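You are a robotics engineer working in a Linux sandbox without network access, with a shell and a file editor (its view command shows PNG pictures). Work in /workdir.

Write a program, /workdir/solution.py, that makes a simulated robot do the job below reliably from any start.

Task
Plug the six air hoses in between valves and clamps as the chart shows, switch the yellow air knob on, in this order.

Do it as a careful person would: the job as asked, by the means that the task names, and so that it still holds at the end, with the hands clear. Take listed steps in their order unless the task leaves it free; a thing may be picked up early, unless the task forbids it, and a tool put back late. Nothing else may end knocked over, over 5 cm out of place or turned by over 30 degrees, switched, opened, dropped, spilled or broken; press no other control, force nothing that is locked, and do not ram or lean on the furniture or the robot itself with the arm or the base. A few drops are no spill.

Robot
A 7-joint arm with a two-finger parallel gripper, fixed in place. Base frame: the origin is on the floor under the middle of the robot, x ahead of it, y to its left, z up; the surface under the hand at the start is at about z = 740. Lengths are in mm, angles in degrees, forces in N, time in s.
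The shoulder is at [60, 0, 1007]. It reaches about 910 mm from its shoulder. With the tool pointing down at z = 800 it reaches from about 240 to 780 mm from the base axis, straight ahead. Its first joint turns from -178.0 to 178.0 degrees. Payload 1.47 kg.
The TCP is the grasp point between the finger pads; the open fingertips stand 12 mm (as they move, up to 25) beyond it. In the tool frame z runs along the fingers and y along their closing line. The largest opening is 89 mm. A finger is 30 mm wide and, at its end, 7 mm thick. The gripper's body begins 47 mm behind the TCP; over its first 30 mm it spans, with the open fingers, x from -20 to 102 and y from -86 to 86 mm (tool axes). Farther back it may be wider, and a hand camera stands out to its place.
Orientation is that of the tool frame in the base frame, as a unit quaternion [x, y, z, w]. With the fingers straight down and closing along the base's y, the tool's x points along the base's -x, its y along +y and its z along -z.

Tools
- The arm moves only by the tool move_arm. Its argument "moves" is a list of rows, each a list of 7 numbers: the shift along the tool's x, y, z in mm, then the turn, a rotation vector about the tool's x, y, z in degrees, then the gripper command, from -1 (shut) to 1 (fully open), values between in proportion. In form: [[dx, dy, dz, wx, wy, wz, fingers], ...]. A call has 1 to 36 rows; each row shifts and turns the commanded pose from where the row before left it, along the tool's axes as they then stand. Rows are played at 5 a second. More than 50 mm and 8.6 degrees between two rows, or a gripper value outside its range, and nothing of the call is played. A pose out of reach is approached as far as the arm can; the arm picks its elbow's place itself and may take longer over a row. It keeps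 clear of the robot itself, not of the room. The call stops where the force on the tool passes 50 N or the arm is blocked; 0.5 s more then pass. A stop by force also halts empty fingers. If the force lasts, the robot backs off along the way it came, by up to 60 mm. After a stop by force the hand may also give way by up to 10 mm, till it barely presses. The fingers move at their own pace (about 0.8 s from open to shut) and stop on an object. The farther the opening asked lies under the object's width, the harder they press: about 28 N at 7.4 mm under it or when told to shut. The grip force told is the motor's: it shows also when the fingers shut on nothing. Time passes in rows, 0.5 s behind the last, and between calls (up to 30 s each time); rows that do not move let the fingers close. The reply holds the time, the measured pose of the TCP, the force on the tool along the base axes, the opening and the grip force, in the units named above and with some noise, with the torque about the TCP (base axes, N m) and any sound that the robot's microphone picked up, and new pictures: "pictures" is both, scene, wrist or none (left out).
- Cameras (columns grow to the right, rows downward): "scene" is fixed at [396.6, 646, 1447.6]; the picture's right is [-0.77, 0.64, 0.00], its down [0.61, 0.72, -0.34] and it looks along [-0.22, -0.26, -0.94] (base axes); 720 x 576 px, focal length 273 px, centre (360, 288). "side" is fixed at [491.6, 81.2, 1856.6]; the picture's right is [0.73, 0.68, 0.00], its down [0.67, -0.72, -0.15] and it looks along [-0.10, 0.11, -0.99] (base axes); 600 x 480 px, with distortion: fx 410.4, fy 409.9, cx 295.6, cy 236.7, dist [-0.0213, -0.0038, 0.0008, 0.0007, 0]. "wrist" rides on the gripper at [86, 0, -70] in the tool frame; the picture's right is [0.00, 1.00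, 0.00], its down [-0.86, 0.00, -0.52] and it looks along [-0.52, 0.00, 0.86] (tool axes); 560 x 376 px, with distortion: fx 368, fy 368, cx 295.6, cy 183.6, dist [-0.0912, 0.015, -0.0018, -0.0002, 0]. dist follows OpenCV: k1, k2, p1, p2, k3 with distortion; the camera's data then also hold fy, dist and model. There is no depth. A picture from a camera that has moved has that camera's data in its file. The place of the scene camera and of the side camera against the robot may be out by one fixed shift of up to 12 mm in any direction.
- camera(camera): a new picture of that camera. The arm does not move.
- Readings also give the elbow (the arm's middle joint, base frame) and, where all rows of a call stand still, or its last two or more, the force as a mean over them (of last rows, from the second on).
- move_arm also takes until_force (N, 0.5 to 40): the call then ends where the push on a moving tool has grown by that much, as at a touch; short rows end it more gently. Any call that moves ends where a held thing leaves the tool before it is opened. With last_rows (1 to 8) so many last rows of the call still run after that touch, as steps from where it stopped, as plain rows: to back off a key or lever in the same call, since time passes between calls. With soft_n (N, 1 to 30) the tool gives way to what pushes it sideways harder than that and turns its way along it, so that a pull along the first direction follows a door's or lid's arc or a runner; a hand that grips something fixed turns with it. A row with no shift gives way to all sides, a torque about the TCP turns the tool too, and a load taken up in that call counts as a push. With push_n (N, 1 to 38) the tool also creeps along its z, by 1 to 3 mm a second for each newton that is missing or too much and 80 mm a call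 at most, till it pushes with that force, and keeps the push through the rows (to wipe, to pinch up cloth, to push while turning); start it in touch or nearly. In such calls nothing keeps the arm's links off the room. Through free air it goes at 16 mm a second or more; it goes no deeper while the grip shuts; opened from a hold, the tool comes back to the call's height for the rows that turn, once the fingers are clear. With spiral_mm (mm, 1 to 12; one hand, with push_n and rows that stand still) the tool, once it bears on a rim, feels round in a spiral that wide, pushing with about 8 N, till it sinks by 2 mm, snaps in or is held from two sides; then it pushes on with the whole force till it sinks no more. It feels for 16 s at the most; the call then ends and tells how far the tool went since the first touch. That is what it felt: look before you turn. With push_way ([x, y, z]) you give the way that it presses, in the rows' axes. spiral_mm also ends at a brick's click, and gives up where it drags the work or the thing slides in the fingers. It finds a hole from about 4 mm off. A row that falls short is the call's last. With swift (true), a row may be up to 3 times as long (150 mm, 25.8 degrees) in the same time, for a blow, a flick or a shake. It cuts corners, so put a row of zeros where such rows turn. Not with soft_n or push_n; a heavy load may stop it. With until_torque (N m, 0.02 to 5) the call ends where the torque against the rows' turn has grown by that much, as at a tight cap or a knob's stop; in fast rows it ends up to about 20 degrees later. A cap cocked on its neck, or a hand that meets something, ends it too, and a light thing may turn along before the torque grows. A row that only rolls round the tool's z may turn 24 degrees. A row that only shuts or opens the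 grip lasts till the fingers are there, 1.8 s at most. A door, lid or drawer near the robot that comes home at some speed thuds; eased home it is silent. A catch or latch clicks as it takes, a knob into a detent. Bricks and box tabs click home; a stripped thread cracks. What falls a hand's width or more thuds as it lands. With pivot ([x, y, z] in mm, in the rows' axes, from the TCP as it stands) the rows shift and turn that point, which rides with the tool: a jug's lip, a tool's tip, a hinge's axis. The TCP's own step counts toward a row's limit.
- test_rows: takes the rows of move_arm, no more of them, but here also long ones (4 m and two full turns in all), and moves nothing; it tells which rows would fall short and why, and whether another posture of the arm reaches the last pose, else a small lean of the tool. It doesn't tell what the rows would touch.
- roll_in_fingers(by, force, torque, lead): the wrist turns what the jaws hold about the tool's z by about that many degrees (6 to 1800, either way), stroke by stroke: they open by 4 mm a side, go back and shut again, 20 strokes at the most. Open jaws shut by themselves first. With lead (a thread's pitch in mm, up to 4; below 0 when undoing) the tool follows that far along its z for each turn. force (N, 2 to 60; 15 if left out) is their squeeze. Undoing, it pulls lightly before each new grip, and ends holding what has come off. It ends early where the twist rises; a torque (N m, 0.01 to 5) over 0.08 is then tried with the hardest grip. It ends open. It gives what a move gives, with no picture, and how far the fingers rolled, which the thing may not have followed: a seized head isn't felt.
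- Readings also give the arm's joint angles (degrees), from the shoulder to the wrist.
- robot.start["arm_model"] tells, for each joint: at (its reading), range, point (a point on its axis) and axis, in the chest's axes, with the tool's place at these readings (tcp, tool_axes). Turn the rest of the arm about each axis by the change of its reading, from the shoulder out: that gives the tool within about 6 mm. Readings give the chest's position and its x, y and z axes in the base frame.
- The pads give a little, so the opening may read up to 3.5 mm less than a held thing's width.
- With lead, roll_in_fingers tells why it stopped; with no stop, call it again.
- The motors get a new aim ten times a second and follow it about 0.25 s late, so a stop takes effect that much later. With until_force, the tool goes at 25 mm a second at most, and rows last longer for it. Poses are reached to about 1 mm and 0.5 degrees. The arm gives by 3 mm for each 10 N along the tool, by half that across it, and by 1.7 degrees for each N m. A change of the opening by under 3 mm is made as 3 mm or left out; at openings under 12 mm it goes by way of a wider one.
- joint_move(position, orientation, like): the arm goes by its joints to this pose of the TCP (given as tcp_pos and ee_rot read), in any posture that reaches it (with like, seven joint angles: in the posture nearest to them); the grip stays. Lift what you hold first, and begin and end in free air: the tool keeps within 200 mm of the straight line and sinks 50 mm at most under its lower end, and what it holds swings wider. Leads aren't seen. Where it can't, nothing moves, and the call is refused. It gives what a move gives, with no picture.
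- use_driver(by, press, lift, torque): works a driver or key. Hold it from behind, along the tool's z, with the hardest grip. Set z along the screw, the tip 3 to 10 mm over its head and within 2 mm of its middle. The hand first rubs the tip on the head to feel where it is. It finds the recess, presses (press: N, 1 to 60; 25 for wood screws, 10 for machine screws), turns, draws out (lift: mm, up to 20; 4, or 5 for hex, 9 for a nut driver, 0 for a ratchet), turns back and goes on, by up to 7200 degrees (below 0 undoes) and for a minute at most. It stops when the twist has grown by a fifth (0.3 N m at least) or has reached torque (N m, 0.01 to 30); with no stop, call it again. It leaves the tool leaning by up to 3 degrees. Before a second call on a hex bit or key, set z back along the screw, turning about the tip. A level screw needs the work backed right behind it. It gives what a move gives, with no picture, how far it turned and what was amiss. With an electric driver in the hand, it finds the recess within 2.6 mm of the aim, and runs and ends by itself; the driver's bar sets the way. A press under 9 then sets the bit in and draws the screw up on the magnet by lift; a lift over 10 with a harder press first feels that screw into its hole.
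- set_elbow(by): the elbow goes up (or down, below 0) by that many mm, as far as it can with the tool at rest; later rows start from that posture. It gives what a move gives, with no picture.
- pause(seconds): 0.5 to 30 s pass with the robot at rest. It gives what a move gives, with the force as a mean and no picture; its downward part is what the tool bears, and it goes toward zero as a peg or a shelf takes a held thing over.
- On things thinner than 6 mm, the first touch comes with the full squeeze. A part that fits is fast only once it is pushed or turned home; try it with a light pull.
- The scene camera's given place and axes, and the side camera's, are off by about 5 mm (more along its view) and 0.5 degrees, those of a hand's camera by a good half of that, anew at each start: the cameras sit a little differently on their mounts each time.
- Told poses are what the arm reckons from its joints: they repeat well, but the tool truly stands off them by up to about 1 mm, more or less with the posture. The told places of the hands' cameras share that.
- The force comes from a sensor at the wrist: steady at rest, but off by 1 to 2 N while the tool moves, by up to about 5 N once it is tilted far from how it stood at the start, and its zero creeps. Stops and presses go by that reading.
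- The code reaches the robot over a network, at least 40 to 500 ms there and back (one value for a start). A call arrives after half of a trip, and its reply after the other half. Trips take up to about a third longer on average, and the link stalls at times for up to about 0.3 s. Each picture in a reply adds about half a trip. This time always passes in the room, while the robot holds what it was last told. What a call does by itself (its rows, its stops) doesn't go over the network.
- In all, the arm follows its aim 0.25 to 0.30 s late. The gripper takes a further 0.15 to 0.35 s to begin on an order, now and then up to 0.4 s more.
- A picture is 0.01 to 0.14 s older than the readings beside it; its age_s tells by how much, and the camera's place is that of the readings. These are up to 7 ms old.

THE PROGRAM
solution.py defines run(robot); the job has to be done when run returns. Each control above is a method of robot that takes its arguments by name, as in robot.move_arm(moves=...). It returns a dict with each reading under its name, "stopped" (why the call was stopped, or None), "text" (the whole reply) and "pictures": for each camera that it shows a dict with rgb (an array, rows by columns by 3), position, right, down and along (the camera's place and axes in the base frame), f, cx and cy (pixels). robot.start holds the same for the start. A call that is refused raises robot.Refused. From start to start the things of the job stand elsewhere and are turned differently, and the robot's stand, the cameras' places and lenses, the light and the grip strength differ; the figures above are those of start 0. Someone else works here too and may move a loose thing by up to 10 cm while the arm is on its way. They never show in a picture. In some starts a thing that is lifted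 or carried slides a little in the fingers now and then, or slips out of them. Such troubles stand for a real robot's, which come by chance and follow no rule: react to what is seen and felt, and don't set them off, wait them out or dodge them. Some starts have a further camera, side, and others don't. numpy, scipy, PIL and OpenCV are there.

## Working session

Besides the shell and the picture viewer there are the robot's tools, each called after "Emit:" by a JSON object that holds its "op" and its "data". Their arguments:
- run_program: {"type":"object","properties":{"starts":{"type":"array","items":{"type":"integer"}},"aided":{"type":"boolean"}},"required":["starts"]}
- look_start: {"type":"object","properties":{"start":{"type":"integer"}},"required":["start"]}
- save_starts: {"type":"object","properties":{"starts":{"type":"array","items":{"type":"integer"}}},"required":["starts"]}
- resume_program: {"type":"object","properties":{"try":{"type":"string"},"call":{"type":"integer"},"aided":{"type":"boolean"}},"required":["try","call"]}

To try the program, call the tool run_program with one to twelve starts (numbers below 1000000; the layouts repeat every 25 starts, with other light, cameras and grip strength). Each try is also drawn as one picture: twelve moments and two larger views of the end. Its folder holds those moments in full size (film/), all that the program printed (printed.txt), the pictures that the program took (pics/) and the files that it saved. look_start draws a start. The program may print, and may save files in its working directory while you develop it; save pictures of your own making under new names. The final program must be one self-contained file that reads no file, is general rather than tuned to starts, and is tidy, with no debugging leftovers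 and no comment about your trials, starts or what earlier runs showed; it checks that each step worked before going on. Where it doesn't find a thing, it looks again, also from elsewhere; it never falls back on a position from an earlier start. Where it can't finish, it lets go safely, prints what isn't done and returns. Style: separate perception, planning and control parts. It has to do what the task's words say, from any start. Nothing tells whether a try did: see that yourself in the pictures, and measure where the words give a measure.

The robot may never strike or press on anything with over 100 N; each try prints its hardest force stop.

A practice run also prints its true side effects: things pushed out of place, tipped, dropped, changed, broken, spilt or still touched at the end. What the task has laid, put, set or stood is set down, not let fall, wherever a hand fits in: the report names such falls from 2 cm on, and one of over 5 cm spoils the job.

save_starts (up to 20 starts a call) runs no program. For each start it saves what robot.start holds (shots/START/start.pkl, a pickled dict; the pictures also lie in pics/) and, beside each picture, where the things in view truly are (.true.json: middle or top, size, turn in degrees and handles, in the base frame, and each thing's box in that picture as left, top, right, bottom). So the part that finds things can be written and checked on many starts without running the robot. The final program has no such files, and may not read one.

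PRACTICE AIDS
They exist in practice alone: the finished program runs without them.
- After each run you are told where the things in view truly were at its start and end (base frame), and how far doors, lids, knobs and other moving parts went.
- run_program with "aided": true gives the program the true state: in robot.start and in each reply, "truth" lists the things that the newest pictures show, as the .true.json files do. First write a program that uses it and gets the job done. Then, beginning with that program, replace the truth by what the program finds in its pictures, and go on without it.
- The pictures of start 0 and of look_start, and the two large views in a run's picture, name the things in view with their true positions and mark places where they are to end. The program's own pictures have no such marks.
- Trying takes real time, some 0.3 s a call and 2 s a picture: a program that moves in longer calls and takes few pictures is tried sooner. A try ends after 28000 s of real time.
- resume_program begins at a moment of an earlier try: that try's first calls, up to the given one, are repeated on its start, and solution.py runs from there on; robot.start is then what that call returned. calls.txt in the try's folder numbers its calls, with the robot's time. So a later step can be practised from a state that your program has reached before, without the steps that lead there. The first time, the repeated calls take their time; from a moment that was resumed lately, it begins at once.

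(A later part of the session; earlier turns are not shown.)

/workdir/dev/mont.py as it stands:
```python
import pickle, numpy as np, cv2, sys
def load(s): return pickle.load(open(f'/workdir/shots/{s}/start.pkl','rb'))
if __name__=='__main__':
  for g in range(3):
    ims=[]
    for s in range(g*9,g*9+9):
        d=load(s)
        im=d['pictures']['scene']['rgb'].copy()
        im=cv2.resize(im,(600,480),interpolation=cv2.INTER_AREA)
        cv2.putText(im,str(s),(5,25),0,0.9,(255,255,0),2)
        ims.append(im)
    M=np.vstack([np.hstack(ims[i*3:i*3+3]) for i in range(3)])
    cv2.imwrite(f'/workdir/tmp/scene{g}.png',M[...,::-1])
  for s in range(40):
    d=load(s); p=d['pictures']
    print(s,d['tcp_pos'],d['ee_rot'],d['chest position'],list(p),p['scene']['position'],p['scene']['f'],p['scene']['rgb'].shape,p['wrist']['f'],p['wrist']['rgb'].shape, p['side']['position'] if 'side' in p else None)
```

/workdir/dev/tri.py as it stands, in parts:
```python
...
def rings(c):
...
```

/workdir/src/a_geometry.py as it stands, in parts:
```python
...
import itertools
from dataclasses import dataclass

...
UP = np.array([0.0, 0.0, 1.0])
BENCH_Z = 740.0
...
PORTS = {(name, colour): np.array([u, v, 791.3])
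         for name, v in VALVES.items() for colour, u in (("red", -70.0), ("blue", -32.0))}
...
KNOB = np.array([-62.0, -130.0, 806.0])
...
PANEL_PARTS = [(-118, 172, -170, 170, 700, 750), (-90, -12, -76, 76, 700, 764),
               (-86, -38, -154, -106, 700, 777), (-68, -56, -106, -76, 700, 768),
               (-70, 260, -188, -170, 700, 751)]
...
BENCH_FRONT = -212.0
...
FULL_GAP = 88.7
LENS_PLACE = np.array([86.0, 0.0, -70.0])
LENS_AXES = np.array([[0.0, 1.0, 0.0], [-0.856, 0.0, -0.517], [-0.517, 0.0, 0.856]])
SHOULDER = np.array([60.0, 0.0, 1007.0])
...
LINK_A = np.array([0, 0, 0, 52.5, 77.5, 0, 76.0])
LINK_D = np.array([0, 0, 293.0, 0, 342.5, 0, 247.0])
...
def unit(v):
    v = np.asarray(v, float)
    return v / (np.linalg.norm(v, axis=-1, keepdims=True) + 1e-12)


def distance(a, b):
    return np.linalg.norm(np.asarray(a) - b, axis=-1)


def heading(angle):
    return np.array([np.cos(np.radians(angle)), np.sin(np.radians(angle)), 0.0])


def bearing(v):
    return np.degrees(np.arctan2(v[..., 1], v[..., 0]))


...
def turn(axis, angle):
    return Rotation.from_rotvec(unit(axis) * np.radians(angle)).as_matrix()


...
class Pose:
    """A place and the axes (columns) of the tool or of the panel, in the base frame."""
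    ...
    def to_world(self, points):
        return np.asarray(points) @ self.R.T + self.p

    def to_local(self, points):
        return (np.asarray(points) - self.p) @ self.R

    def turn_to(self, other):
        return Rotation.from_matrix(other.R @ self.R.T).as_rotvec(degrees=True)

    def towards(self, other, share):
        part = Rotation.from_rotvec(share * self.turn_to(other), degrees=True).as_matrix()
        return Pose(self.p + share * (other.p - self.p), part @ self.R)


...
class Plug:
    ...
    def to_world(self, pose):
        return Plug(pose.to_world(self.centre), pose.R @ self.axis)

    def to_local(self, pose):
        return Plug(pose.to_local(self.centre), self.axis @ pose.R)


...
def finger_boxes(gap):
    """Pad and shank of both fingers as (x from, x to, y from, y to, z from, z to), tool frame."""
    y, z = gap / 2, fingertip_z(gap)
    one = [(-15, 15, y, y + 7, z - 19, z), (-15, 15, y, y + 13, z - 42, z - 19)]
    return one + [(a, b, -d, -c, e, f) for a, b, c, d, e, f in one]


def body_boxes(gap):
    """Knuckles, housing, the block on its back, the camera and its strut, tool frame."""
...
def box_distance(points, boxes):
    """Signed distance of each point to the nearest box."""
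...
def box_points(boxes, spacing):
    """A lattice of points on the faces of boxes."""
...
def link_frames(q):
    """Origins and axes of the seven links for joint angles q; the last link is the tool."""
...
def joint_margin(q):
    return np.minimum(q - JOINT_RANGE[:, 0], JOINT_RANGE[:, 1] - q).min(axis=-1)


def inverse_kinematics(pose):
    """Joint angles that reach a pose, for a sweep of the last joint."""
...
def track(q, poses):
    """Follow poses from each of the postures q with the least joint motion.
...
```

View /workdir/tmp/a.png

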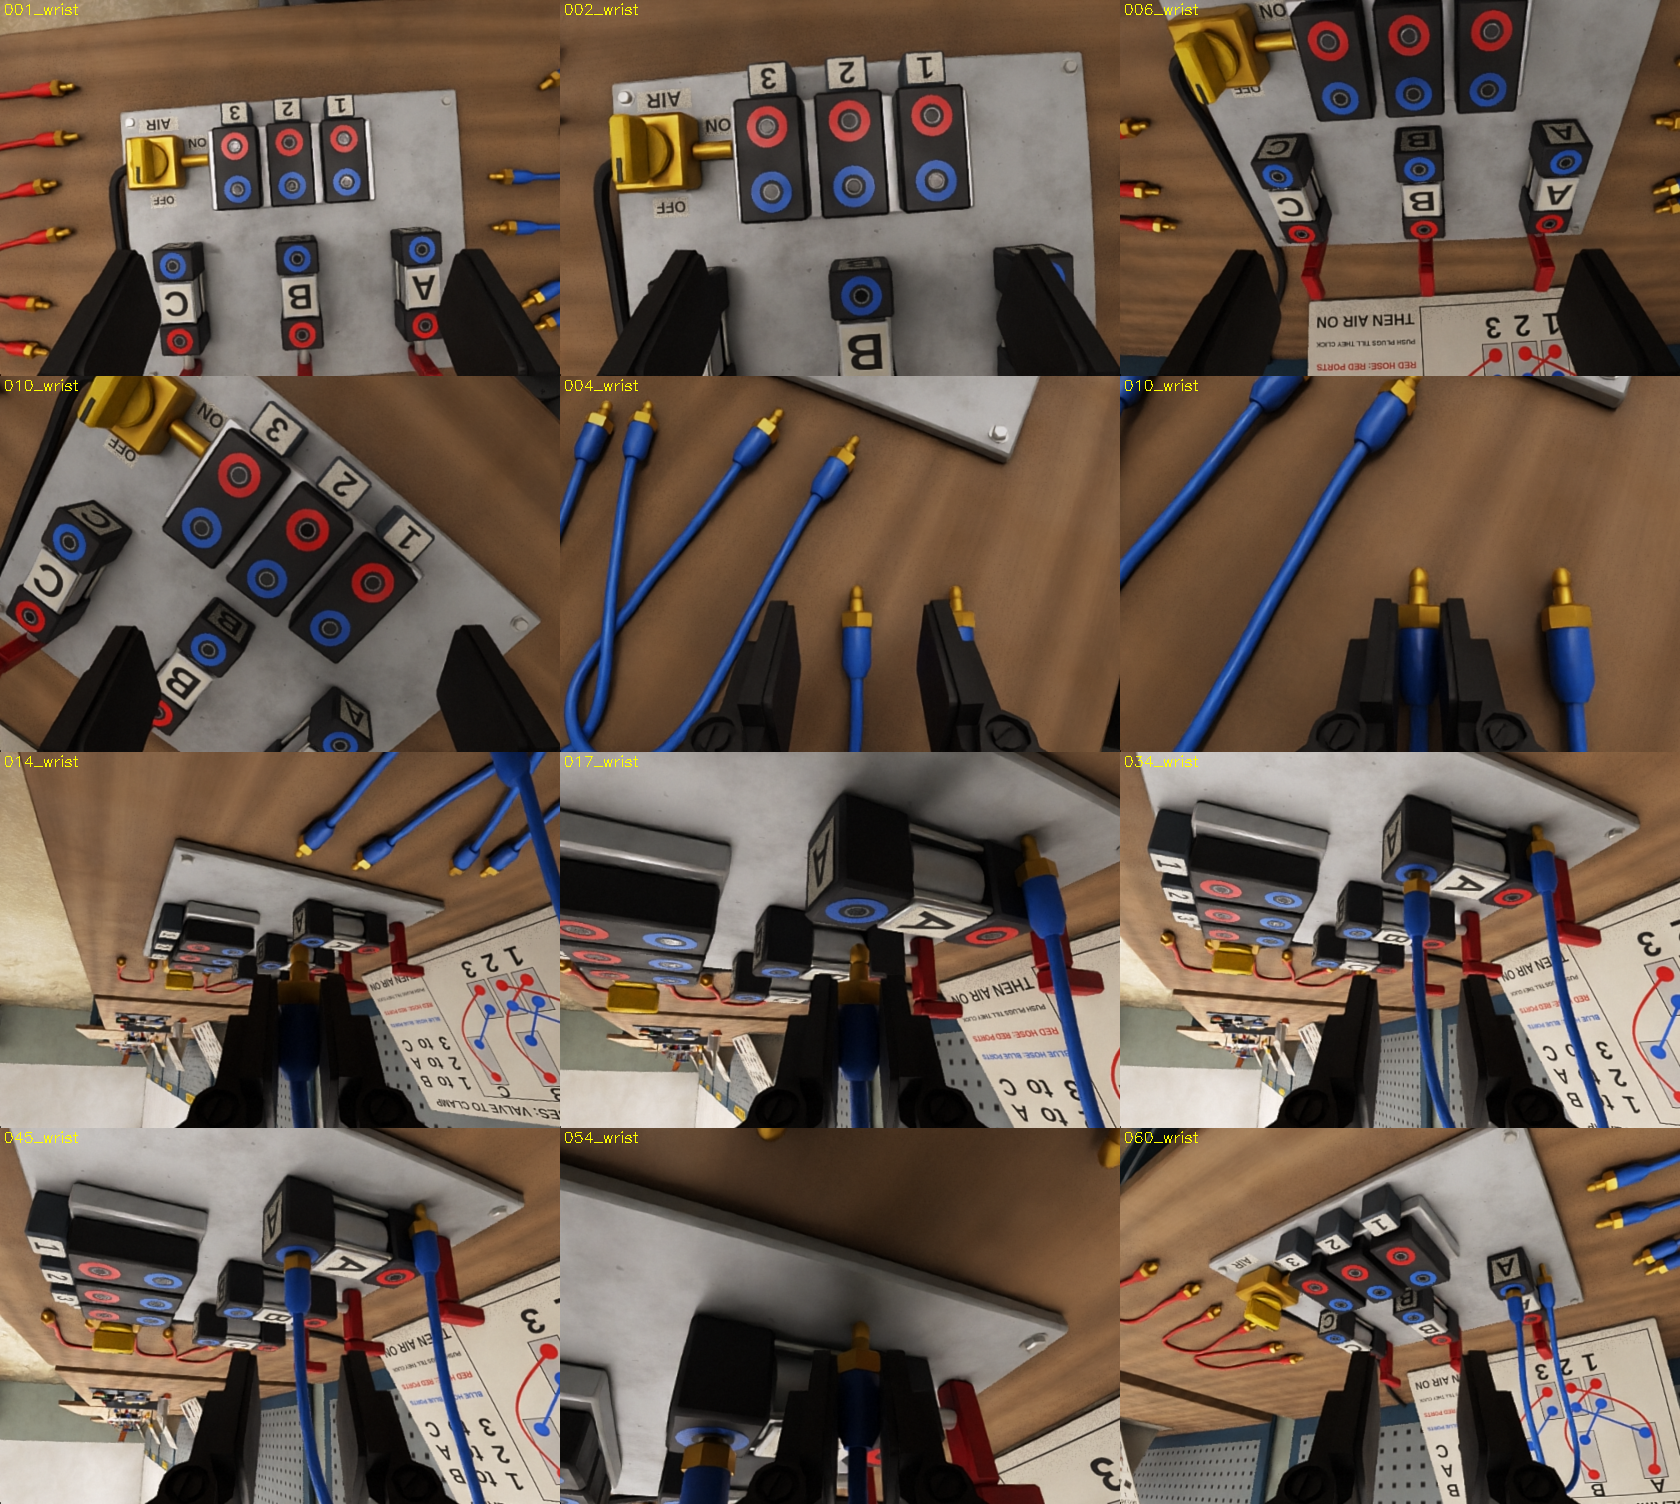

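```bash
cd /workdir/dev; python3 - <<'E'
from mont import load
import cv2,numpy as np
ims=[]
for s in range(40):
    d=load(s); im=cv2.resize(d['pictures']['wrist']['rgb'],(336,226),interpolation=cv2.INTER_AREA).copy(); cv2.putText(im,str(s),(3,18),0,0.6,(255,255,0),2); ims.append(im)
M=np.vstack([np.hstack(ims[i*5:i*5+5]) for i in range(8)])
cv2.imwrite('/workdir/tmp/a.png',M[...,::-1])
d=load(0); print({k:v for k,v in d['pictures']['wrist'].items() if k!='rgb'}); print([k for k in d])
print(set(load(s)['pictures']['wrist']['rgb'].shape for s in range(40)), [round(load(s)['pictures']['wrist']['f']) for s in range(40)])
from scipy.spatial.transform import Rotation as R
for s in range(0,40,5):
    d=load(s); p=d['pictures']['wrist']; Rt=R.from_quat(d['ee_rot']).as_matrix(); print((np.array(p['position'])-d['tcp_pos'])@Rt, np.round(np.array(p['along'])@Rt,3), d['ee_rot'], d['chest position'])
E
```

```text
{'position': array([  82.9,  466. , 1180.3]), 'right': array([-6.e-04,  1.e+00, -6.e-04]), 'down': array([0.856 , 0.0009, 0.517 ]), 'along': array([ 5.17e-01, -1.00e-04, -8.56e-01]), 'f': 368.0, 'cx': 295.6, 'cy': 183.6, 'fy': 368.0, 'dist': array([-0.0912,  0.015 , -0.0018, -0.0002,  0.    ]), 'model': 'radial', 'age_s': 0.022}
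['stopped', 'text', 'time_s', 'tcp_pos', 'ee_rot', 'contact_force', 'moment', 'finger_gap', 'grasp_force', 'joint angles', 'elbow', 'chest position', 'chest axes', 'pictures', 'arm_model']
{(376, 560, 3)} [368, 368, 368, 368, 368, 368, 368, 368, 368, 368, 368, 368, 368, 368, 368, 368, 368, 368, 368, 368, 368, 368, 368, 368, 368, 368, 368, 368, 368, 368, 368, 368, 368, 368, 368, 368, 368, 368, 368, 368]
[ 86.5         -0.24099966 -70.499659  ] [-0.517  0.002  0.856] [0.0, 1.0, -0.001, 0.0] [-0.1, -0.0, 1006.9]
[ 86.2006276    0.22759937 -70.5       ] [-0.518 -0.     0.856] [0.001, 1.0, 0.0, 0.0] [0.0, 0.2, 1007.1]
[ 86.    0.  -70.6] [-0.518 -0.001  0.855] [0.0, 1.0, 0.0, 0.0] [0.1, -0.0, 1007.0]
[ 86.1   0.  -71. ] [-0.518  0.     0.855] [0.0, 1.0, 0.0, 0.0] [-0.0, -0.0, 1007.2]
[ 86.    0.4 -70.5] [-0.517 -0.001  0.856] [0.0, 1.0, 0.0, 0.0] [-0.0, -0.0, 1007.1]
[ 86.7   0.1 -70.5] [-0.517  0.     0.856] [0.0, 1.0, 0.0, 0.0] [-0.1, 0.1, 1007.0]
[ 85.9996862   -0.31379937 -70.8996862 ] [-0.518 -0.     0.855] [0.001, 1.0, -0.001, 0.0] [0.0, 0.0, 1007.1]
[ 86.    0.1 -70.7] [-0.517  0.     0.856] [0.0, 1.0, 0.0, 0.0] [-0.0, -0.1, 1006.9]
```

View /workdir/tmp/a.png

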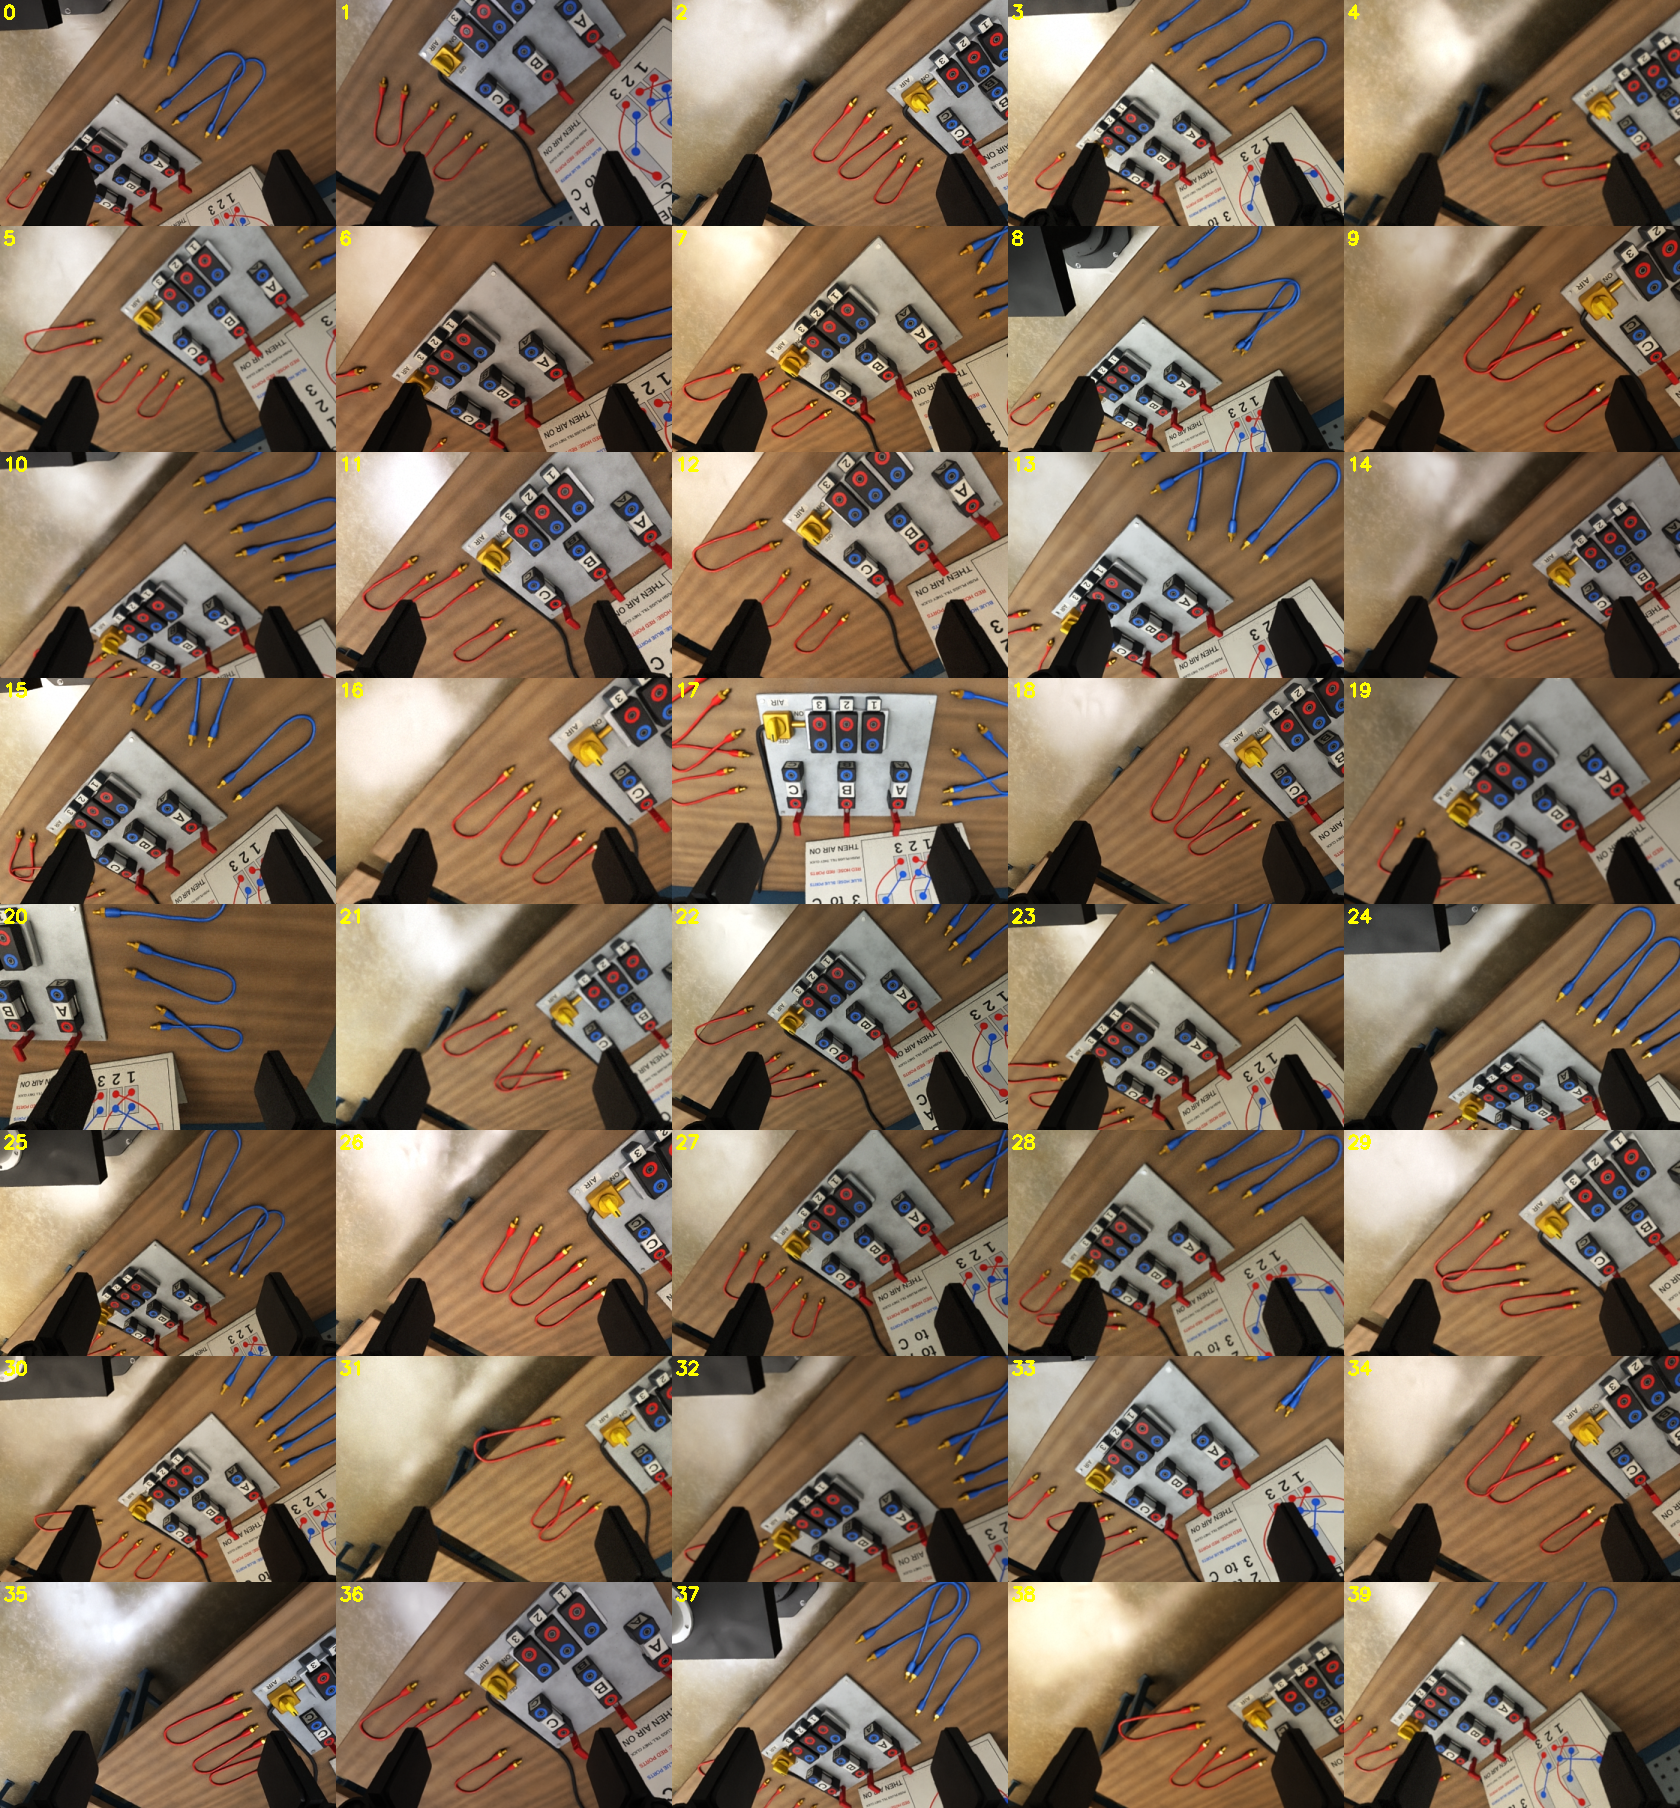

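```bash
cd /workdir/src; cat > b_views.py <<'E'

# =================================================================================================
# Perception
# =================================================================================================


def ramp(values, low, high):
    return np.clip((values - low) / (high - low), 0, 1)


class View:
    """A picture, its camera, and the hand that may hide part of it."""

    def __init__(self, picture, hand=None, gap=FULL_GAP):
        self.rgb = np.asarray(picture["rgb"], np.float32)
        self.size = np.array(self.rgb.shape[1::-1])
        self.focal = np.array([picture["f"], picture.get("fy", picture["f"])], float)
        self.centre = np.array([picture["cx"], picture["cy"]], float)
        self.distortion = np.array(picture.get("dist", np.zeros(5)), float)
        axes = np.column_stack([picture["right"], picture["down"], picture["along"]])
        self.told = Pose(np.array(picture["position"], float),
                         Rotation.from_matrix(axes).as_matrix())
        self.hand, self.gap = hand, gap
        self.correct(np.zeros(6), np.ones(3))

    def mounted(self, mount):
        twist = Rotation.from_rotvec(mount[3:], degrees=True).as_matrix()
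        return Pose(self.told.to_world(mount[:3]), self.told.R @ twist)

    def correct(self, mount, white):
        """Allow for how the camera sits on its mount and for its colour cast."""
        self.eye = self.mounted(mount)
        r, g, b = np.moveaxis(np.log(self.rgb / white.astype(np.float32) + 8), -1, 0)
        self.maps = {"red": ramp(r - np.maximum(g, b), 0.55, 0.95),
                     "blue": ramp(b - r, 0.2, 0.6) * ramp(b - g, 0.05, 0.25),
                     "brass": ramp(g - b, 0.62, 0.95) * ramp(r - g, 0.7, 0.5)}

    def project(self, points, eye=None):
        local = (eye or self.eye).to_local(points)
        depth = np.maximum(local[..., 2], 1e-3)
        x, y = np.clip(local[..., 0] / depth, -2, 2), np.clip(local[..., 1] / depth, -2, 2)
        k1, k2, p1, p2, k3 = self.distortion
        r2 = x * x + y * y
        radial = 1 + r2 * (k1 + r2 * (k2 + r2 * k3))
        bent = [x * radial + 2 * p1 * x * y + p2 * (r2 + 2 * x * x),
                y * radial + 2 * p2 * x * y + p1 * (r2 + 2 * y * y)]
        pixels = np.stack(bent, axis=-1) * self.focal + self.centre
        return np.where((r2 < 4)[..., None], pixels, -1e3)

    def rays(self, pixels):
        matrix = np.eye(3)
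        matrix[[0, 1], [0, 1]], matrix[:2, 2] = self.focal, self.centre
        flat = cv2.undistortPoints(np.reshape(pixels, (-1, 1, 2)).astype(float), matrix,
                                   self.distortion)[:, 0]
        return unit(np.column_stack([flat, np.ones(len(flat))]) @ self.eye.R.T)

    def sample(self, image, points):
        """What an image holds where these points show, and zero outside it."""
        pixels = self.project(points).astype(np.float32).reshape(-1, 2)
        padded = np.pad(pixels, ((0, -len(pixels) % 1024 + 1024), (0, 0))).reshape(-1, 1024, 2)
        values = cv2.remap(image, padded, None, cv2.INTER_LINEAR)
        shape = image.shape[2:]
        return values.reshape((-1,) + shape)[:len(pixels)].reshape(np.shape(points)[:-1] + shape)

    def outline(self, frame, boxes):
        """The mask of the pixels that boxes cover."""
        mask = np.zeros(self.rgb.shape[:2], np.uint8)
        for box in boxes:
            pixels = self.project(frame.to_world(box_points([box], 12)))
            pixels = pixels[pixels[:, 0] > -1e3]
            if len(pixels) > 2:
                cv2.fillConvexPoly(mask, cv2.convexHull(np.round(pixels).astype(np.int32)), 1)
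        return mask

    @cached_property
    def unhidden(self):
        """One where the fingers hide nothing."""
        if self.hand is None:
            return np.ones(self.rgb.shape[:2], np.float32)
        boxes = finger_boxes(self.gap) + body_boxes(self.gap)[:2]
        return 1 - cv2.dilate(self.outline(self.hand, boxes), np.ones((7, 7))).astype(np.float32)


def level_grid(frame, us, vs, z):
    u, v = np.meshgrid(us, vs)
    return frame.to_world(np.stack([u, v, np.full_like(u, z)], axis=-1))


def panel_frame(x, y, z, yaw):
    return Pose(np.array([x, y, z], float), turn(UP, yaw))


def guess_panel(view):
    """Where the pattern of port rings and knob fits a picture best: (score, panel frame)."""
    cell, rim = 4.0, 45
    xs, ys = np.arange(-100, 1100, cell), np.arange(-900, 900, cell)
    grid = level_grid(panel_frame(0, 0, 0, 0), xs, ys, 791.0)
    spots = {}
    for colour, image in view.maps.items():
        flat = view.sample(image, grid)
        spots[colour] = np.minimum(cv2.GaussianBlur(flat, (0, 0), 2.0)
                                   - cv2.GaussianBlur(flat, (0, 0), 7.0), 0.25)
    marks = [(colour, place) for (_, colour), place in PORTS.items()] + 3 * [("brass", KNOB)]
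    best = (-np.inf, None)
    for yaw in np.arange(-180, 180, 3.0):
        score = 0
        for colour, place in marks:
            dx, dy = np.round(turn(UP, yaw) @ place / cell)[:2].astype(int)
            score = score + spots[colour][rim + dy:dy - rim, rim + dx:dx - rim]
        row, column = np.unravel_index(score.argmax(), score.shape)
        if score[row, column] > best[0]:
            best = (score[row, column], panel_frame(xs[column + rim], ys[row + rim], 0, yaw))
    return best


def find_ring(view, place, colour, reach=10.0):
    """The pixel at the middle of the port ring that is expected near a place, or None."""
    cell, half = 0.5, 32
    ticks = np.arange(-half - reach / cell, half + reach / cell + 1) * cell
    patch = view.sample(view.rgb, level_grid(Pose(place, np.eye(3)), ticks, ticks, 0.0))
    tint = (patch[..., 0] - patch[..., 2]) * (1 if colour == "red" else -1)
    radius = np.hypot(*np.mgrid[-half:half + 1, -half:half + 1]) * cell
    ring = cv2.GaussianBlur(((radius > 6.2) & (radius < 12.4)).astype(np.float32), (0, 0), 1.2)
    match = cv2.matchTemplate(tint, ring, cv2.TM_CCOEFF_NORMED)
    peak = np.array(np.unravel_index(match.argmax(), match.shape))
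    if match.max() < 0.88 or peak.min() < 1 or peak.max() > len(match) - 2:
        return None
    row, column = peak
    lines = np.array([match[row, column - 1:column + 2], match[row - 1:row + 2, column]])
    fraction = 0.5 * (lines[:, 0] - lines[:, 2]) / (lines @ [1, -2, 1])
    return view.project(place + np.append((peak[::-1] + fraction) * cell - reach, 0))


def find_rings(view, panel):
    """Pairs of a port's place in the panel and its pixel."""
    found = [(place, find_ring(view, panel.to_world(place), colour))
             for (_, colour), place in PORTS.items()]
    return [(place, pixel) for place, pixel in found if pixel is not None]


def fit_panel(views, panel):
    """The panel's frame and the wrist camera's error on its mount, from the port rings."""
    sightings = [(view, *map(np.array, zip(*rings)))
                 for view in views if (rings := find_rings(view, panel))]

    def misfit(x):
        frame = panel_frame(*x[:4])
        misses = [(view.project(frame.to_world(places), view.mounted(x[4:])) - pixels).ravel()
                  for view, places, pixels in sightings]
        return np.concatenate(misses + [x[2:3] / 2, x[4:7] / 5, x[7:] / 0.5])

    first = np.r_[panel.p, bearing(panel.R[:, 0]), np.zeros(6)]
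    x = least_squares(misfit, first, loss="soft_l1").x
    return panel_frame(*x[:4]), x[4:]


def plate_white(view, panel):
    """The camera's colour cast, from the grey plate."""
    plate = level_grid(panel, np.arange(20.0, 150, 5), np.r_[-70.0:-40:5, 45.0:75:5], 750.0)
    seen = view.sample(view.rgb, plate)[view.sample(view.unhidden, plate) > 0.9]
    white = np.median(seen, axis=0) if len(seen) else np.ones(3)
    return white / white.mean()

E
cat > d_postures.py <<'E'

# =================================================================================================
# Planning
# =================================================================================================

FURNITURE = [(BENCH_FRONT, 600, -1000, 1000, 0, BENCH_Z), (470, 900, -1000, 1000, 0, 2000),
             (-1500, 900, 820, 1200, 0, 2000)]
HOSE_SPACE = (-110, 150, -150, 150, 700, 990)


@lru_cache(maxsize=None)
def hand_points(gap, spacing):
    return box_points(finger_boxes(gap) + body_boxes(gap), spacing)


def segment_points(a, b, count):
    shares = np.linspace(0, 1, count)[:, None]
    return a[..., None, :] + shares * (b - a)[..., None, :]


def densified(poses, step=60.0, spin=15.0):
    """The poses with so many between them that no step is longer or turns farther."""
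    dense = [poses[0]]
    for a, b in zip(poses, poses[1:]):
        count = int(np.ceil(max(distance(a.p, b.p) / step, np.linalg.norm(a.turn_to(b)) / spin)))
        dense += [a.towards(b, k / count) for k in range(1, count + 1)]
    return dense


class Room:
    """What the arm has to keep clear of."""

    def __init__(self, panel, cameras):
        self.panel, self.cameras = panel, np.array(cameras)
        self.hoses = {}

    def furniture_distance(self, points):
        local = self.panel.to_local(points)
        u, v, z = np.moveaxis(local, -1, 0)
        chart = np.maximum.reduce([0.95 * (185 + 0.3 * (z - BENCH_Z) - u), z - 1040,
                                   -220 - v, v - 420])
        cameras = distance(points[..., None, :], self.cameras).min(axis=-1) - 50
        return np.minimum.reduce([box_distance(local, FURNITURE), chart, cameras])

    def solid_distance(self, points):
        gaps = self.furniture_distance(points)
        local = self.panel.to_local(points)
        low = local[..., 2] < 840
        gaps[low] = np.minimum(gaps[low], box_distance(local[low], PANEL_PARTS))
        return gaps

    def open_distance(self, points):
        """As solid_distance, with all the space that hoses may take up counted as solid."""
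        return np.minimum(self.furniture_distance(points),
                          box_distance(self.panel.to_local(points), [HOSE_SPACE]))

    def arm_clearance(self, q):
        """How far the links keep from the room, and the hand from the robot itself."""
        origins, axes = link_frames(q)
        upper = segment_points(origins[..., 0, :], origins[..., 3, :], 4)
        crook = origins[..., 3, :] + axes[..., 3, :, 0] * LINK_A[4]
        fore = segment_points(crook, origins[..., 4, :], 5)
        flange = origins[..., 6, :] - axes[..., 6, :, 2] * LINK_D[6]
        wrist = np.stack([origins[..., 4, :], flange], axis=-2)
        links = np.concatenate([upper[..., 1:, :], fore, wrist], axis=-2)
        corners = np.array([[0, 0, 0], [0, 0, -80], [0, 0, -150], [80, 0, -82.0]])
        hand = origins[..., 6:, :] + corners @ np.swapaxes(axes[..., 6, :, :], -1, -2)
        column = np.broadcast_to(segment_points(SHOULDER - 330 * UP, SHOULDER, 5),
                                 upper.shape[:-2] + (5, 3))
        trunk = np.concatenate([column, upper], axis=-2)
        outer = np.concatenate([hand, wrist], axis=-2)
        return np.minimum.reduce([
            self.furniture_distance(links).min(axis=-1) - 70,
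            distance(outer[..., None, :], trunk[..., None, :, :]).min(axis=(-1, -2)) - 140,
            distance(hand[..., None, :], fore[..., None, :, :]).min(axis=(-1, -2)) - 95])

    def in_open_air(self, q):
        """Whether arm and hand, and what hangs from it, are well clear of everything."""
        origins, axes = link_frames(q)
        outline = hand_points(FULL_GAP, 200) @ np.swapaxes(axes[..., 6, :, :], -1, -2)
        return ((self.open_distance(origins[..., 6:, :] + outline).min(axis=-1) > 10)
                & (self.arm_clearance(q) > 0))


def posture_cost(q):
    """Low for a posture with the elbow up and the joints away from their limits."""
    elbow = link_frames(q)[0][..., 3, 2]
    return 2 * np.maximum(25 - joint_margin(q), 0) + 0.3 * np.maximum(SHOULDER[2] + 150 - elbow, 0)


def travel(q, other):
    return np.abs(q - other).max(axis=-1) + 0.3 * np.abs(q - other).sum(axis=-1)


def best_posture(room, poses, near):
    """The posture for the first pose from which the arm follows all: (cost, first, last) or None."""
    if not all(len(inverse_kinematics(pose)) for pose in poses[:0:-1]):
        return None
    q = inverse_kinematics(poses[0])
    q = q[room.arm_clearance(q) > 0] if len(q) else q
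    if not len(q):
        return None
    effort = 0.15 * travel(q, near)
    order = np.argsort(effort + posture_cost(q))[:120]
    chosen = order[::max(len(order) // 30, 1)]
    trail, kept = track(q[chosen], densified(poses))
    kept &= (room.arm_clearance(trail) > 0).all(axis=0)
    jerk = np.abs(np.diff(trail, axis=0, prepend=trail[:1])).max(axis=(0, 2))
    cost = effort[chosen] + posture_cost(trail).max(axis=0) + np.maximum(jerk - 20, 0)
    best = np.where(kept & (jerk < 50), cost, np.inf).argmin()
    return (cost[best], trail[0, best], trail[-1, best]) if kept[best] and jerk[best] < 50 else None


def plan_route(room, start, goal, floor=0.0):
    """Postures that lead through open air to the goal, with the TCP above a floor; or None."""
    def passable(a, b):
        path = segment_points(a, b, 24)[..., 1:-1, :]
        high = link_frames(path)[0][..., 6, 2] > floor
        return (room.in_open_air(path) & high).all(axis=-1)

    if passable(start, goal):
        return [goal]
    chance = np.random.default_rng(0)
    for spread in (15, 30, 60):
        vias = (start + chance.uniform(0.2, 0.8, (80, 1)) * (goal - start)
                + chance.normal(0, spread, (80, 7)))
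        vias = vias[(joint_margin(vias) > 5) & room.in_open_air(vias)]
        for via in sorted(vias, key=lambda q: travel(start, q) + travel(q, goal))[:25]:
            if passable(start, via) and passable(via, goal):
                return [via, goal]
    return None


def looking_pose(target, way, reach, down):
    """The tool's pose with its camera looking this way at a target; down is the picture's."""
    way = unit(way)
    right = unit(np.cross(down, way))
    R = np.column_stack([right, np.cross(way, right), way]) @ LENS_AXES
    return Pose(target - reach * way - R @ LENS_PLACE, Rotation.from_matrix(R).as_matrix())


def best_viewpoint(room, poses, near):
    """The easiest of some (penalty, pose) that lies in open air: (pose, posture) or None."""
    options = []
    for penalty, pose in poses:
        found = best_posture(room, [pose], near)
        if found and room.in_open_air(found[1]):
            options.append((penalty + found[0], pose, found[1]))
    return min(options, key=lambda option: option[0])[1:] if options else None

E
cat > f_control.py <<'E'

# =================================================================================================
# Control
# =================================================================================================


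class Setback(Exception):
    """A step did not work."""


class Arm:
    """Moves the hand, keeps the latest readings and takes the wrist camera's pictures."""

    def __init__(self, robot):
        self.robot = robot
        self.mount, self.white = np.zeros(6), np.ones(3)
        self.note(robot.start)
        self.opening = self.gap

    def note(self, reply):
        self.reply = reply
        self.pose = Pose(np.array(reply["tcp_pos"], float),
                         Rotation.from_quat(reply["ee_rot"]).as_matrix())
        self.joints = np.array(reply["joint angles"], float)
        self.force = np.array(reply["contact_force"], float)
        self.gap = float(reply["finger_gap"])

    def rows(self, poses, step, spin):
        path = densified([self.pose] + poses, step, spin)
        grip = float(np.clip(2 * self.opening / FULL_GAP - 1, -1, 1))
        return [[*a.to_local(b.p).tolist(), *(a.turn_to(b) @ a.R).tolist(), grip]
                for a, b in zip(path, path[1:])] or [[0.0] * 6 + [grip]]

    def play(self, poses, step=40.0, spin=8.0, **options):
        """Move through poses; tell whether the arm was stopped on the way."""
        rows = self.rows(poses, step, spin)
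        for first in range(0, len(rows), 36):
            self.note(self.robot.move_arm(moves=rows[first:first + 36], **options))
            if self.reply["stopped"]:
                return True
        return False

    def go(self, *poses, step=40.0, spin=8.0, opening=None):
        """Move through poses, which nothing should hinder."""
        self.opening = self.opening if opening is None else opening
        if self.play(list(poses), step, spin):
            raise Setback(f"the arm was stopped: {self.reply['stopped']}")
        missed = np.linalg.norm(self.pose.turn_to(poses[-1]))
        if distance(self.pose.p, poses[-1].p) > 10 or missed > 4:
            raise Setback("the arm fell short")

    def feel(self, pose, force, step=2.0):
        """Move towards a pose till the tool meets a force; tell whether it did."""
        return self.play([pose], step, until_force=force)

    def set_fingers(self, opening):
        self.opening = opening
        self.play([])

    def swing(self, posture, splits=3):
        """Go to a posture by the joints, in parts where the whole is refused."""
        origins, axes = link_frames(posture)
        try:
            self.note(self.robot.joint_move(
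                position=origins[6].tolist(), like=posture.tolist(),
                orientation=Rotation.from_matrix(axes[6]).as_quat().tolist()))
        except self.robot.Refused as refusal:
            if not splits:
                raise Setback(f"a joint move was refused: {refusal}") from refusal
            self.swing((self.joints + posture) / 2, splits - 1)
            self.swing(posture, splits - 1)
        if self.reply["stopped"]:
            raise Setback(f"the arm was stopped: {self.reply['stopped']}")

    def travel_to(self, room, posture, floor=0.0):
        route = plan_route(room, self.joints, posture, floor)
        if route is None:
            raise Setback("no way through open air")
        for via in route:
            self.swing(via)

    def look(self):
        view = View(self.robot.camera(camera="wrist")["pictures"]["wrist"], self.pose, self.gap)
        view.correct(self.mount, self.white)
        return view

E
sed -i 's/^from dataclasses import dataclass/from dataclasses import dataclass\nfrom functools import cached_property, lru_cache/' a_geometry.py
cat > ../dev/tap.py <<'E'

# ---- dev only ----
import pickle, time
class Tap:
    def __init__(s, robot):
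        s._r = robot; s.start = robot.start; s.Refused = robot.Refused; s.log = [('start', {}, robot.start)]; s.t0 = time.time()
    def __getattr__(s, name):
        f = getattr(s._r, name)
        def call(**kw):
            try: r = f(**kw)
            except s.Refused as e:
                s.log.append((name, kw, {'refused': str(e)})); print('REFUSED', name, str(e)[:200]); raise
            s.log.append((name, kw, r)); return r
        return call
_run = run
def run(robot):
    global TAP
    TAP = t = Tap(robot)
    try: _run(t)
    finally:
        last = [r for _, _, r in t.log if 'time_s' in r][-1]
        print('real %.0f cpu %.0f robot %.0f calls %d' % (time.time() - t.t0, time.process_time(), last['time_s'], len(t.log)), time.strftime('%H:%M:%S'))
        pickle.dump((t.log, NOTES), open('log.pkl', 'wb'))
NOTES = []
E
cat > ../dev/survey.py <<'E'
def look_from(arm, room, poses):
    found = best_viewpoint(room, poses, arm.joints)
    if found is None:
        print('no viewpoint'); return None
    arm.travel_to(room, found[1])
    print('q err', np.abs(arm.joints - found[1]).max().round(1), 'pos err', distance(arm.pose.p, found[0].p).round(1), found[1].round(), arm.reply['time_s'])
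    return arm.look()
def run(robot):
    arm = Arm(robot)
    start = {name: View(p) for name, p in robot.start['pictures'].items()}
    cams = [v.eye.p for n, v in start.items() if n != 'wrist']
    guesses = sorted((guess_panel(v) for v in start.values()), key=lambda g: -g[0])
    print([(round(float(g[0]), 2), g[1].p.round(), round(bearing(g[1].R[:, 0]))) for g in guesses])
    panel = guesses[0][1]; room = Room(panel, cams)
    D = lambda a, tilt=0: panel.R @ (heading(a) * np.sin(np.radians(tilt)) - UP * np.cos(np.radians(tilt)))
    H = lambda a: panel.R @ heading(a)
    W = lambda *p: panel.to_world(np.array(p, float))
    views = [look_from(arm, room, [(t, looking_pose(W(20, 0, 790), D(0, t), 380, H(a))) for a in (-150, -120, -60, -30, 30, 60, 120, 150) for t in (0, 15)])]
    panel = guess_panel(views[0])[1]; panel, _ = fit_panel(views, panel); room.panel = panel
    arm.white = plate_white(views[0], panel)
    look_from(arm, room, [(0, looking_pose(W(260, 100, 880), D(0, t), 480, s * UP)) for s in (1, -1) for t in (45, 55)])
    for s in (1, -1):
        views.append(look_from(arm, room, [(abs(a - 90) / 3, looking_pose(W(10, 0, 790), D(-s * a, 35), 300, H(-s * a))) for a in (45, 60, 75, 90)]))
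        look_from(arm, room, [(t + abs(a - 90), looking_pose(W(0, s * 300, 748), D(0, t), 420, H(-s * a))) for t in (0, 10, 20, 30) for a in (90, 70, 110)])
    panel, mount = fit_panel([v for v in views if v], panel)
    print(panel.p.round(1), bearing(panel.R[:, 0]).round(2), mount.round(2), arm.white.round(2))
    NOTES.append((panel.p, panel.R, mount, arm.white))
E
cd ../dev; cat > mk.sh <<'E'
#!/bin/bash
# mk.sh extra...  -> solution.py from the parts in src plus extras from dev
cd /workdir/dev; cat ../src/[a-g]_*.py > lib.py; cat lib.py "$@" > /workdir/solution.py; python3 -m py_compile /workdir/solution.py
E
./mk.sh survey.py tap.py
cat > fake.py <<'E'
"""A kinematic stand-in for the robot, to check planning code for errors."""
from lib import *
from mont import load
class Fake:
    class Refused(Exception): pass
    def __init__(s, n): s.start = load(n); s.q = np.array(s.start['joint angles']); s.t = 0
    def rep(s):
        o, a = link_frames(s.q); return dict(s.start, tcp_pos=o[6], ee_rot=Rotation.from_matrix(a[6]).as_quat(), time_s=s.t, **{'joint angles': s.q})
    def joint_move(s, position, orientation, like): s.t += np.abs(s.q - like).max() / 50 + 1; s.q = np.array(like); return s.rep()
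    def camera(s, camera): return s.start
E
python3 - <<'E'
from lib import *
from mont import load
import time,pickle
co=pickle.load(open('coarse.pkl','rb'))
for s in range(40):
    d=load(s); t=time.time(); g={k:guess_panel(View(p)) for k,p in d['pictures'].items()}
    print(s,' | '.join('%s %.2f %4d %4d %3d'%(k,v[0],*v[1].p[:2],round(bearing(v[1].R[:,0]))) for k,v in g.items()),'%.1f'%(time.time()-t))
E
```

```text
0 scene 3.25  492  284  45 | wrist 2.36  508  296  45 | side 3.27  500  288  45 0.4
1 scene 3.09  408  344  45 | wrist 3.36  404  332  48 | side 2.72  400  336  45 0.3
2 scene 3.64  488  320  45 | wrist 3.19  476  324  45 | side 3.74  472  336  45 0.4
3 scene 3.64  468  268  45 | wrist 2.90  460  260  45 | side 3.75  468  248  42 0.3
4 scene 3.58  500  320  42 | wrist 3.00  512  292  48 | side 3.66  504  304  45 0.3
5 scene 3.59  404  404  45 | wrist 3.75  400  400  42 | side 3.28  412  408  45 0.3
6 scene 3.62  440  300  45 | wrist 2.91  440  304  45 | side 3.75  436  296  42 0.3
7 scene 3.10  428  364  45 | wrist 3.75  428  364  42 | side 2.27  432  372  45 0.3
8 scene 3.61  356  412  45 | wrist 2.96  364  364  45 | side 3.75  368  372  42 0.3
9 scene 3.53  408  320  45 | wrist 2.19  404  328  45 | side 3.68  404  332  42 0.3
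10 scene 2.33  520  364  45 | wrist 3.75  508  360  42 | side 3.75  508  376  42 0.3
11 scene 3.75  480  336  42 | wrist 3.75  472  324  42 | side 3.52  476  324  48 0.3
12 scene 2.49  404  328  45 | wrist 3.75  396  332  42 | side 3.31  388  332  45 0.3
13 scene 3.75  564  280  48 | wrist 3.27  540  264  45 | side 3.75  544  264  42 0.3
14 scene 3.75  552  244  42 | wrist 3.50  540  256  48 | side 3.74  552  260  45 0.3
15 scene 3.46  436  424  42 | wrist 3.60  432  360  42 | side 3.75  428  368  42 0.3
16 scene 2.99  444  364  45 | wrist 2.22  432  360  48 | side 3.57  444  376  45 0.3
17 scene 3.75  468 -164  -3 | wrist 3.75  464 -156  -3 | side 2.78  468 -148   3 0.4
18 scene 3.44  476  264  48 | wrist 3.16  468  248  45 | side 3.74  468  256  45 0.3
19 scene 3.21  400  316  45 | wrist 3.75  400  332  42 | side 2.81  412  324  45 0.3
20 scene 3.67  460 -208   0 | wrist 1.44  468 -196   0 | side 3.75  468 -200  -3 0.3
21 scene 3.75  516  388  45 | wrist 3.00  500  368  42 | side 3.17  504  368  45 0.3
22 scene 3.08  412  376  39 | wrist 3.75  404  400  42 | side 3.04  408  392  45 0.3
23 scene 3.15  428  284  45 | wrist 2.98  432  296  42 | side 3.75  436  288  42 0.3
24 scene 3.12  504  368  45 | wrist 3.50  500  360  42 | side 3.14  508  368  42 0.3
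25 scene 2.97  508  288  45 | wrist 3.75  492  296  45 | side 3.75  508  292  42 0.3
26 scene 3.42  396  320  45 | wrist 1.82  396  328  48 | side 3.75  396  336  42 0.3
27 scene 2.93  496  316  48 | wrist 3.75  472  332  42 | side 3.16  472  328  45 0.3
28 scene 3.74  464  272  45 | wrist 3.75  468  260  45 | side 3.75  464  260  42 0.3
29 scene 3.69  508  304  42 | wrist 3.25  500  296  45 | side 3.75  500  296  42 0.3
30 scene 2.50  404  400  45 | wrist 3.75  396  400  42 | side 2.95  404  408  45 0.3
31 scene 2.82  432  296  45 | wrist 1.95  436  292  48 | side 3.73  444  296  42 0.3
32 scene 3.39  440  356  45 | wrist 3.75  432  360  42 | side 3.61  436  364  45 0.5
33 scene 3.66  348  388  45 | wrist 3.63  364  368  45 | side 2.85  372  356  45 0.5
34 scene 3.03  412  332  45 | wrist 2.98  404  324  48 | side 3.75  408  328  42 0.3
35 scene 2.53  512  360  45 | wrist 1.73  508  372  42 | side 3.35  504  368  45 0.3
36 scene 3.00  472  340  45 | wrist 3.75  468  324  42 | side 2.38  464  328  48 0.3
37 scene 3.75  392  324  45 | wrist 3.75  400  328  42 | side 3.69  408  336  48 0.3
38 scene 3.30  560  288  45 | wrist 2.75  548  264  45 | side 3.75  552  260  42 0.3
39 scene 3.23  552  260  45 | wrist 3.69  544  260  45 | side 3.75  532  264  42 0.3
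```

```bash
cd /workdir/src; python3 - <<'E'
s=open('b_views.py').read()
s=s.replace("""        spots[colour] = np.minimum(cv2.GaussianBlur(flat, (0, 0), 2.0)
                                   - cv2.GaussianBlur(flat, (0, 0), 7.0), 0.25)
""","""        spot = cv2.GaussianBlur(flat, (0, 0), 2.0) - cv2.GaussianBlur(flat, (0, 0), 7.0)
        spots[colour] = np.tanh(spot / 0.25)
""")
open('b_views.py','w').write(s)
E
cd ../dev; ./mk.sh survey.py tap.py; cat > t2.py <<'E'
import sys,time
from fake import *
exec(open('survey.py').read()); NOTES=[]
fit_panel=lambda v,p:(P,np.zeros(6))
_g=guess_panel
for s in map(int,sys.argv[1:]):
    r=Fake(s); P=_g(View(r.start['pictures']['side']))[1]; t=time.time(); print('==',s)
    try: run(r)
    except Setback as e: print('SETBACK',e)
    print('cpu',time.time()-t)
E
python3 t2.py 0 8 13 17 21
```

```text
== 0
[(12.52, array([500., 292.,   0.]), 45), (11.86, array([492., 284.,   0.]), 45), (8.66, array([508., 296.,   0.]), 45)]
q err 0.0 pos err 0.0 [ 39.   9. -24.  96.  35.  78. -97.] 1.7361270676128475
q err 0.0 pos err 0.0 [ 124.  -39.  -57.  113.  -43.   70. -150.] 4.419574534002866
no viewpoint
q err 0.0 pos err 0.0 [  98.   13.  -55.   96.   42.   81. -100.] 7.132644915961975
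no viewpoint
q err 0.0 pos err 0.0 [ 72.  60. -95.  83.  44.  71.  32.] 11.782644915961976
[500. 292.   0.] 45.0 [0. 0. 0. 0. 0. 0.] [1.04 0.99 0.97]
cpu 0.6676540374755859
== 8
[(14.04, array([368., 376.,   0.]), 45), (13.32, array([356., 412.,   0.]), 45), (10.68, array([364., 360.,   0.]), 45)]
q err 0.0 pos err 0.0 [ 58.  -9. -22. 117.  29.  63. -80.] 1.675345578945862
q err 0.0 pos err 0.0 [  95.  -18.  -24.  115.  -20.   61. -148.] 4.025345578945862
no viewpoint
q err 0.0 pos err 0.0 [ 99.  10. -34.  98.  38.  67. -83.] 6.325345578945861
no viewpoint
q err 0.0 pos err 0.0 [ 103.   61. -106.  103.   39.   73.   40.] 10.829671989930395
[368. 376.   0.] 45.0 [0. 0. 0. 0. 0. 0.] [1.   1.01 0.99]
cpu 0.7093026638031006
== 13
[(14.23, array([548., 264.,   0.]), 45), (13.8, array([564., 280.,   0.]), 45), (11.56, array([536., 264.,   0.]), 45)]
q err 0.0 pos err 0.0 [  25.   16.  -15.   85.   36.   83. -100.] 1.7080095674435551
q err 0.0 pos err 0.0 [  -6.  -35.   41.  142.  129.   25. -112.] 4.576463044722229
no viewpoint
q err 0.0 pos err 0.0 [ -78.  -29.  102.   90.   58.   96. -112.] 7.010981142859292
no viewpoint
q err 0.0 pos err 0.0 [-121.  -56.   96.   71.   39.   70.   35.] 10.960981142859293
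[548. 264.   0.] 45.0 [0. 0. 0. 0. 0. 0.] [0.99 1.01 1.  ]
cpu 0.6586368083953857
== 17
[(14.31, array([ 468., -164.,    0.]), 0), (13.77, array([ 464., -152.,    0.]), 0), (10.21, array([ 468., -148.,    0.]), 3)]
q err 0.0 pos err 0.0 [-114.  -44.   84.   96.   13.   88.   88.] 1.777565180950978
q err 0.0 pos err 0.0 [-104.  -53.   49.  102.   53.  105.  130.] 3.6275651809509784
no viewpoint
q err 0.0 pos err 0.0 [-86.  63. 118. 121. -29.  77. -50.] 9.227565180950979
no viewpoint
q err 0.0 pos err 0.0 [-145.  -27.   95.  104.    8.   49.   40.] 12.032455850523474
[ 468. -148.    0.] 3.0 [0. 0. 0. 0. 0. 0.] [0.98 1.01 1.01]
cpu 0.7178905010223389
== 21
[(14.1, array([512., 388.,   0.]), 45), (12.1, array([504., 368.,   0.]), 45), (11.5, array([500., 360.,   0.]), 45)]
q err 0.0 pos err 0.0 [ 44.  19. -22.  84.  39.  77. -90.] 2.1203313816429947
q err 0.0 pos err 0.0 [ 142.  -28.  -73.  102.  -39.   66. -150.] 5.075214076240537
no viewpoint
q err 0.0 pos err 0.0 [ 73.  23. -25.  79.  41.  80. -92.] 7.668384645543776
no viewpoint
q err 0.0 pos err 0.0 [ 71.  56. -85.  72.  35.  74.  45.] 12.418384645543778
[504. 368.   0.] 45.0 [0. 0. 0. 0. 0. 0.] [1.   1.01 0.99]
cpu 0.7986447811126709
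```

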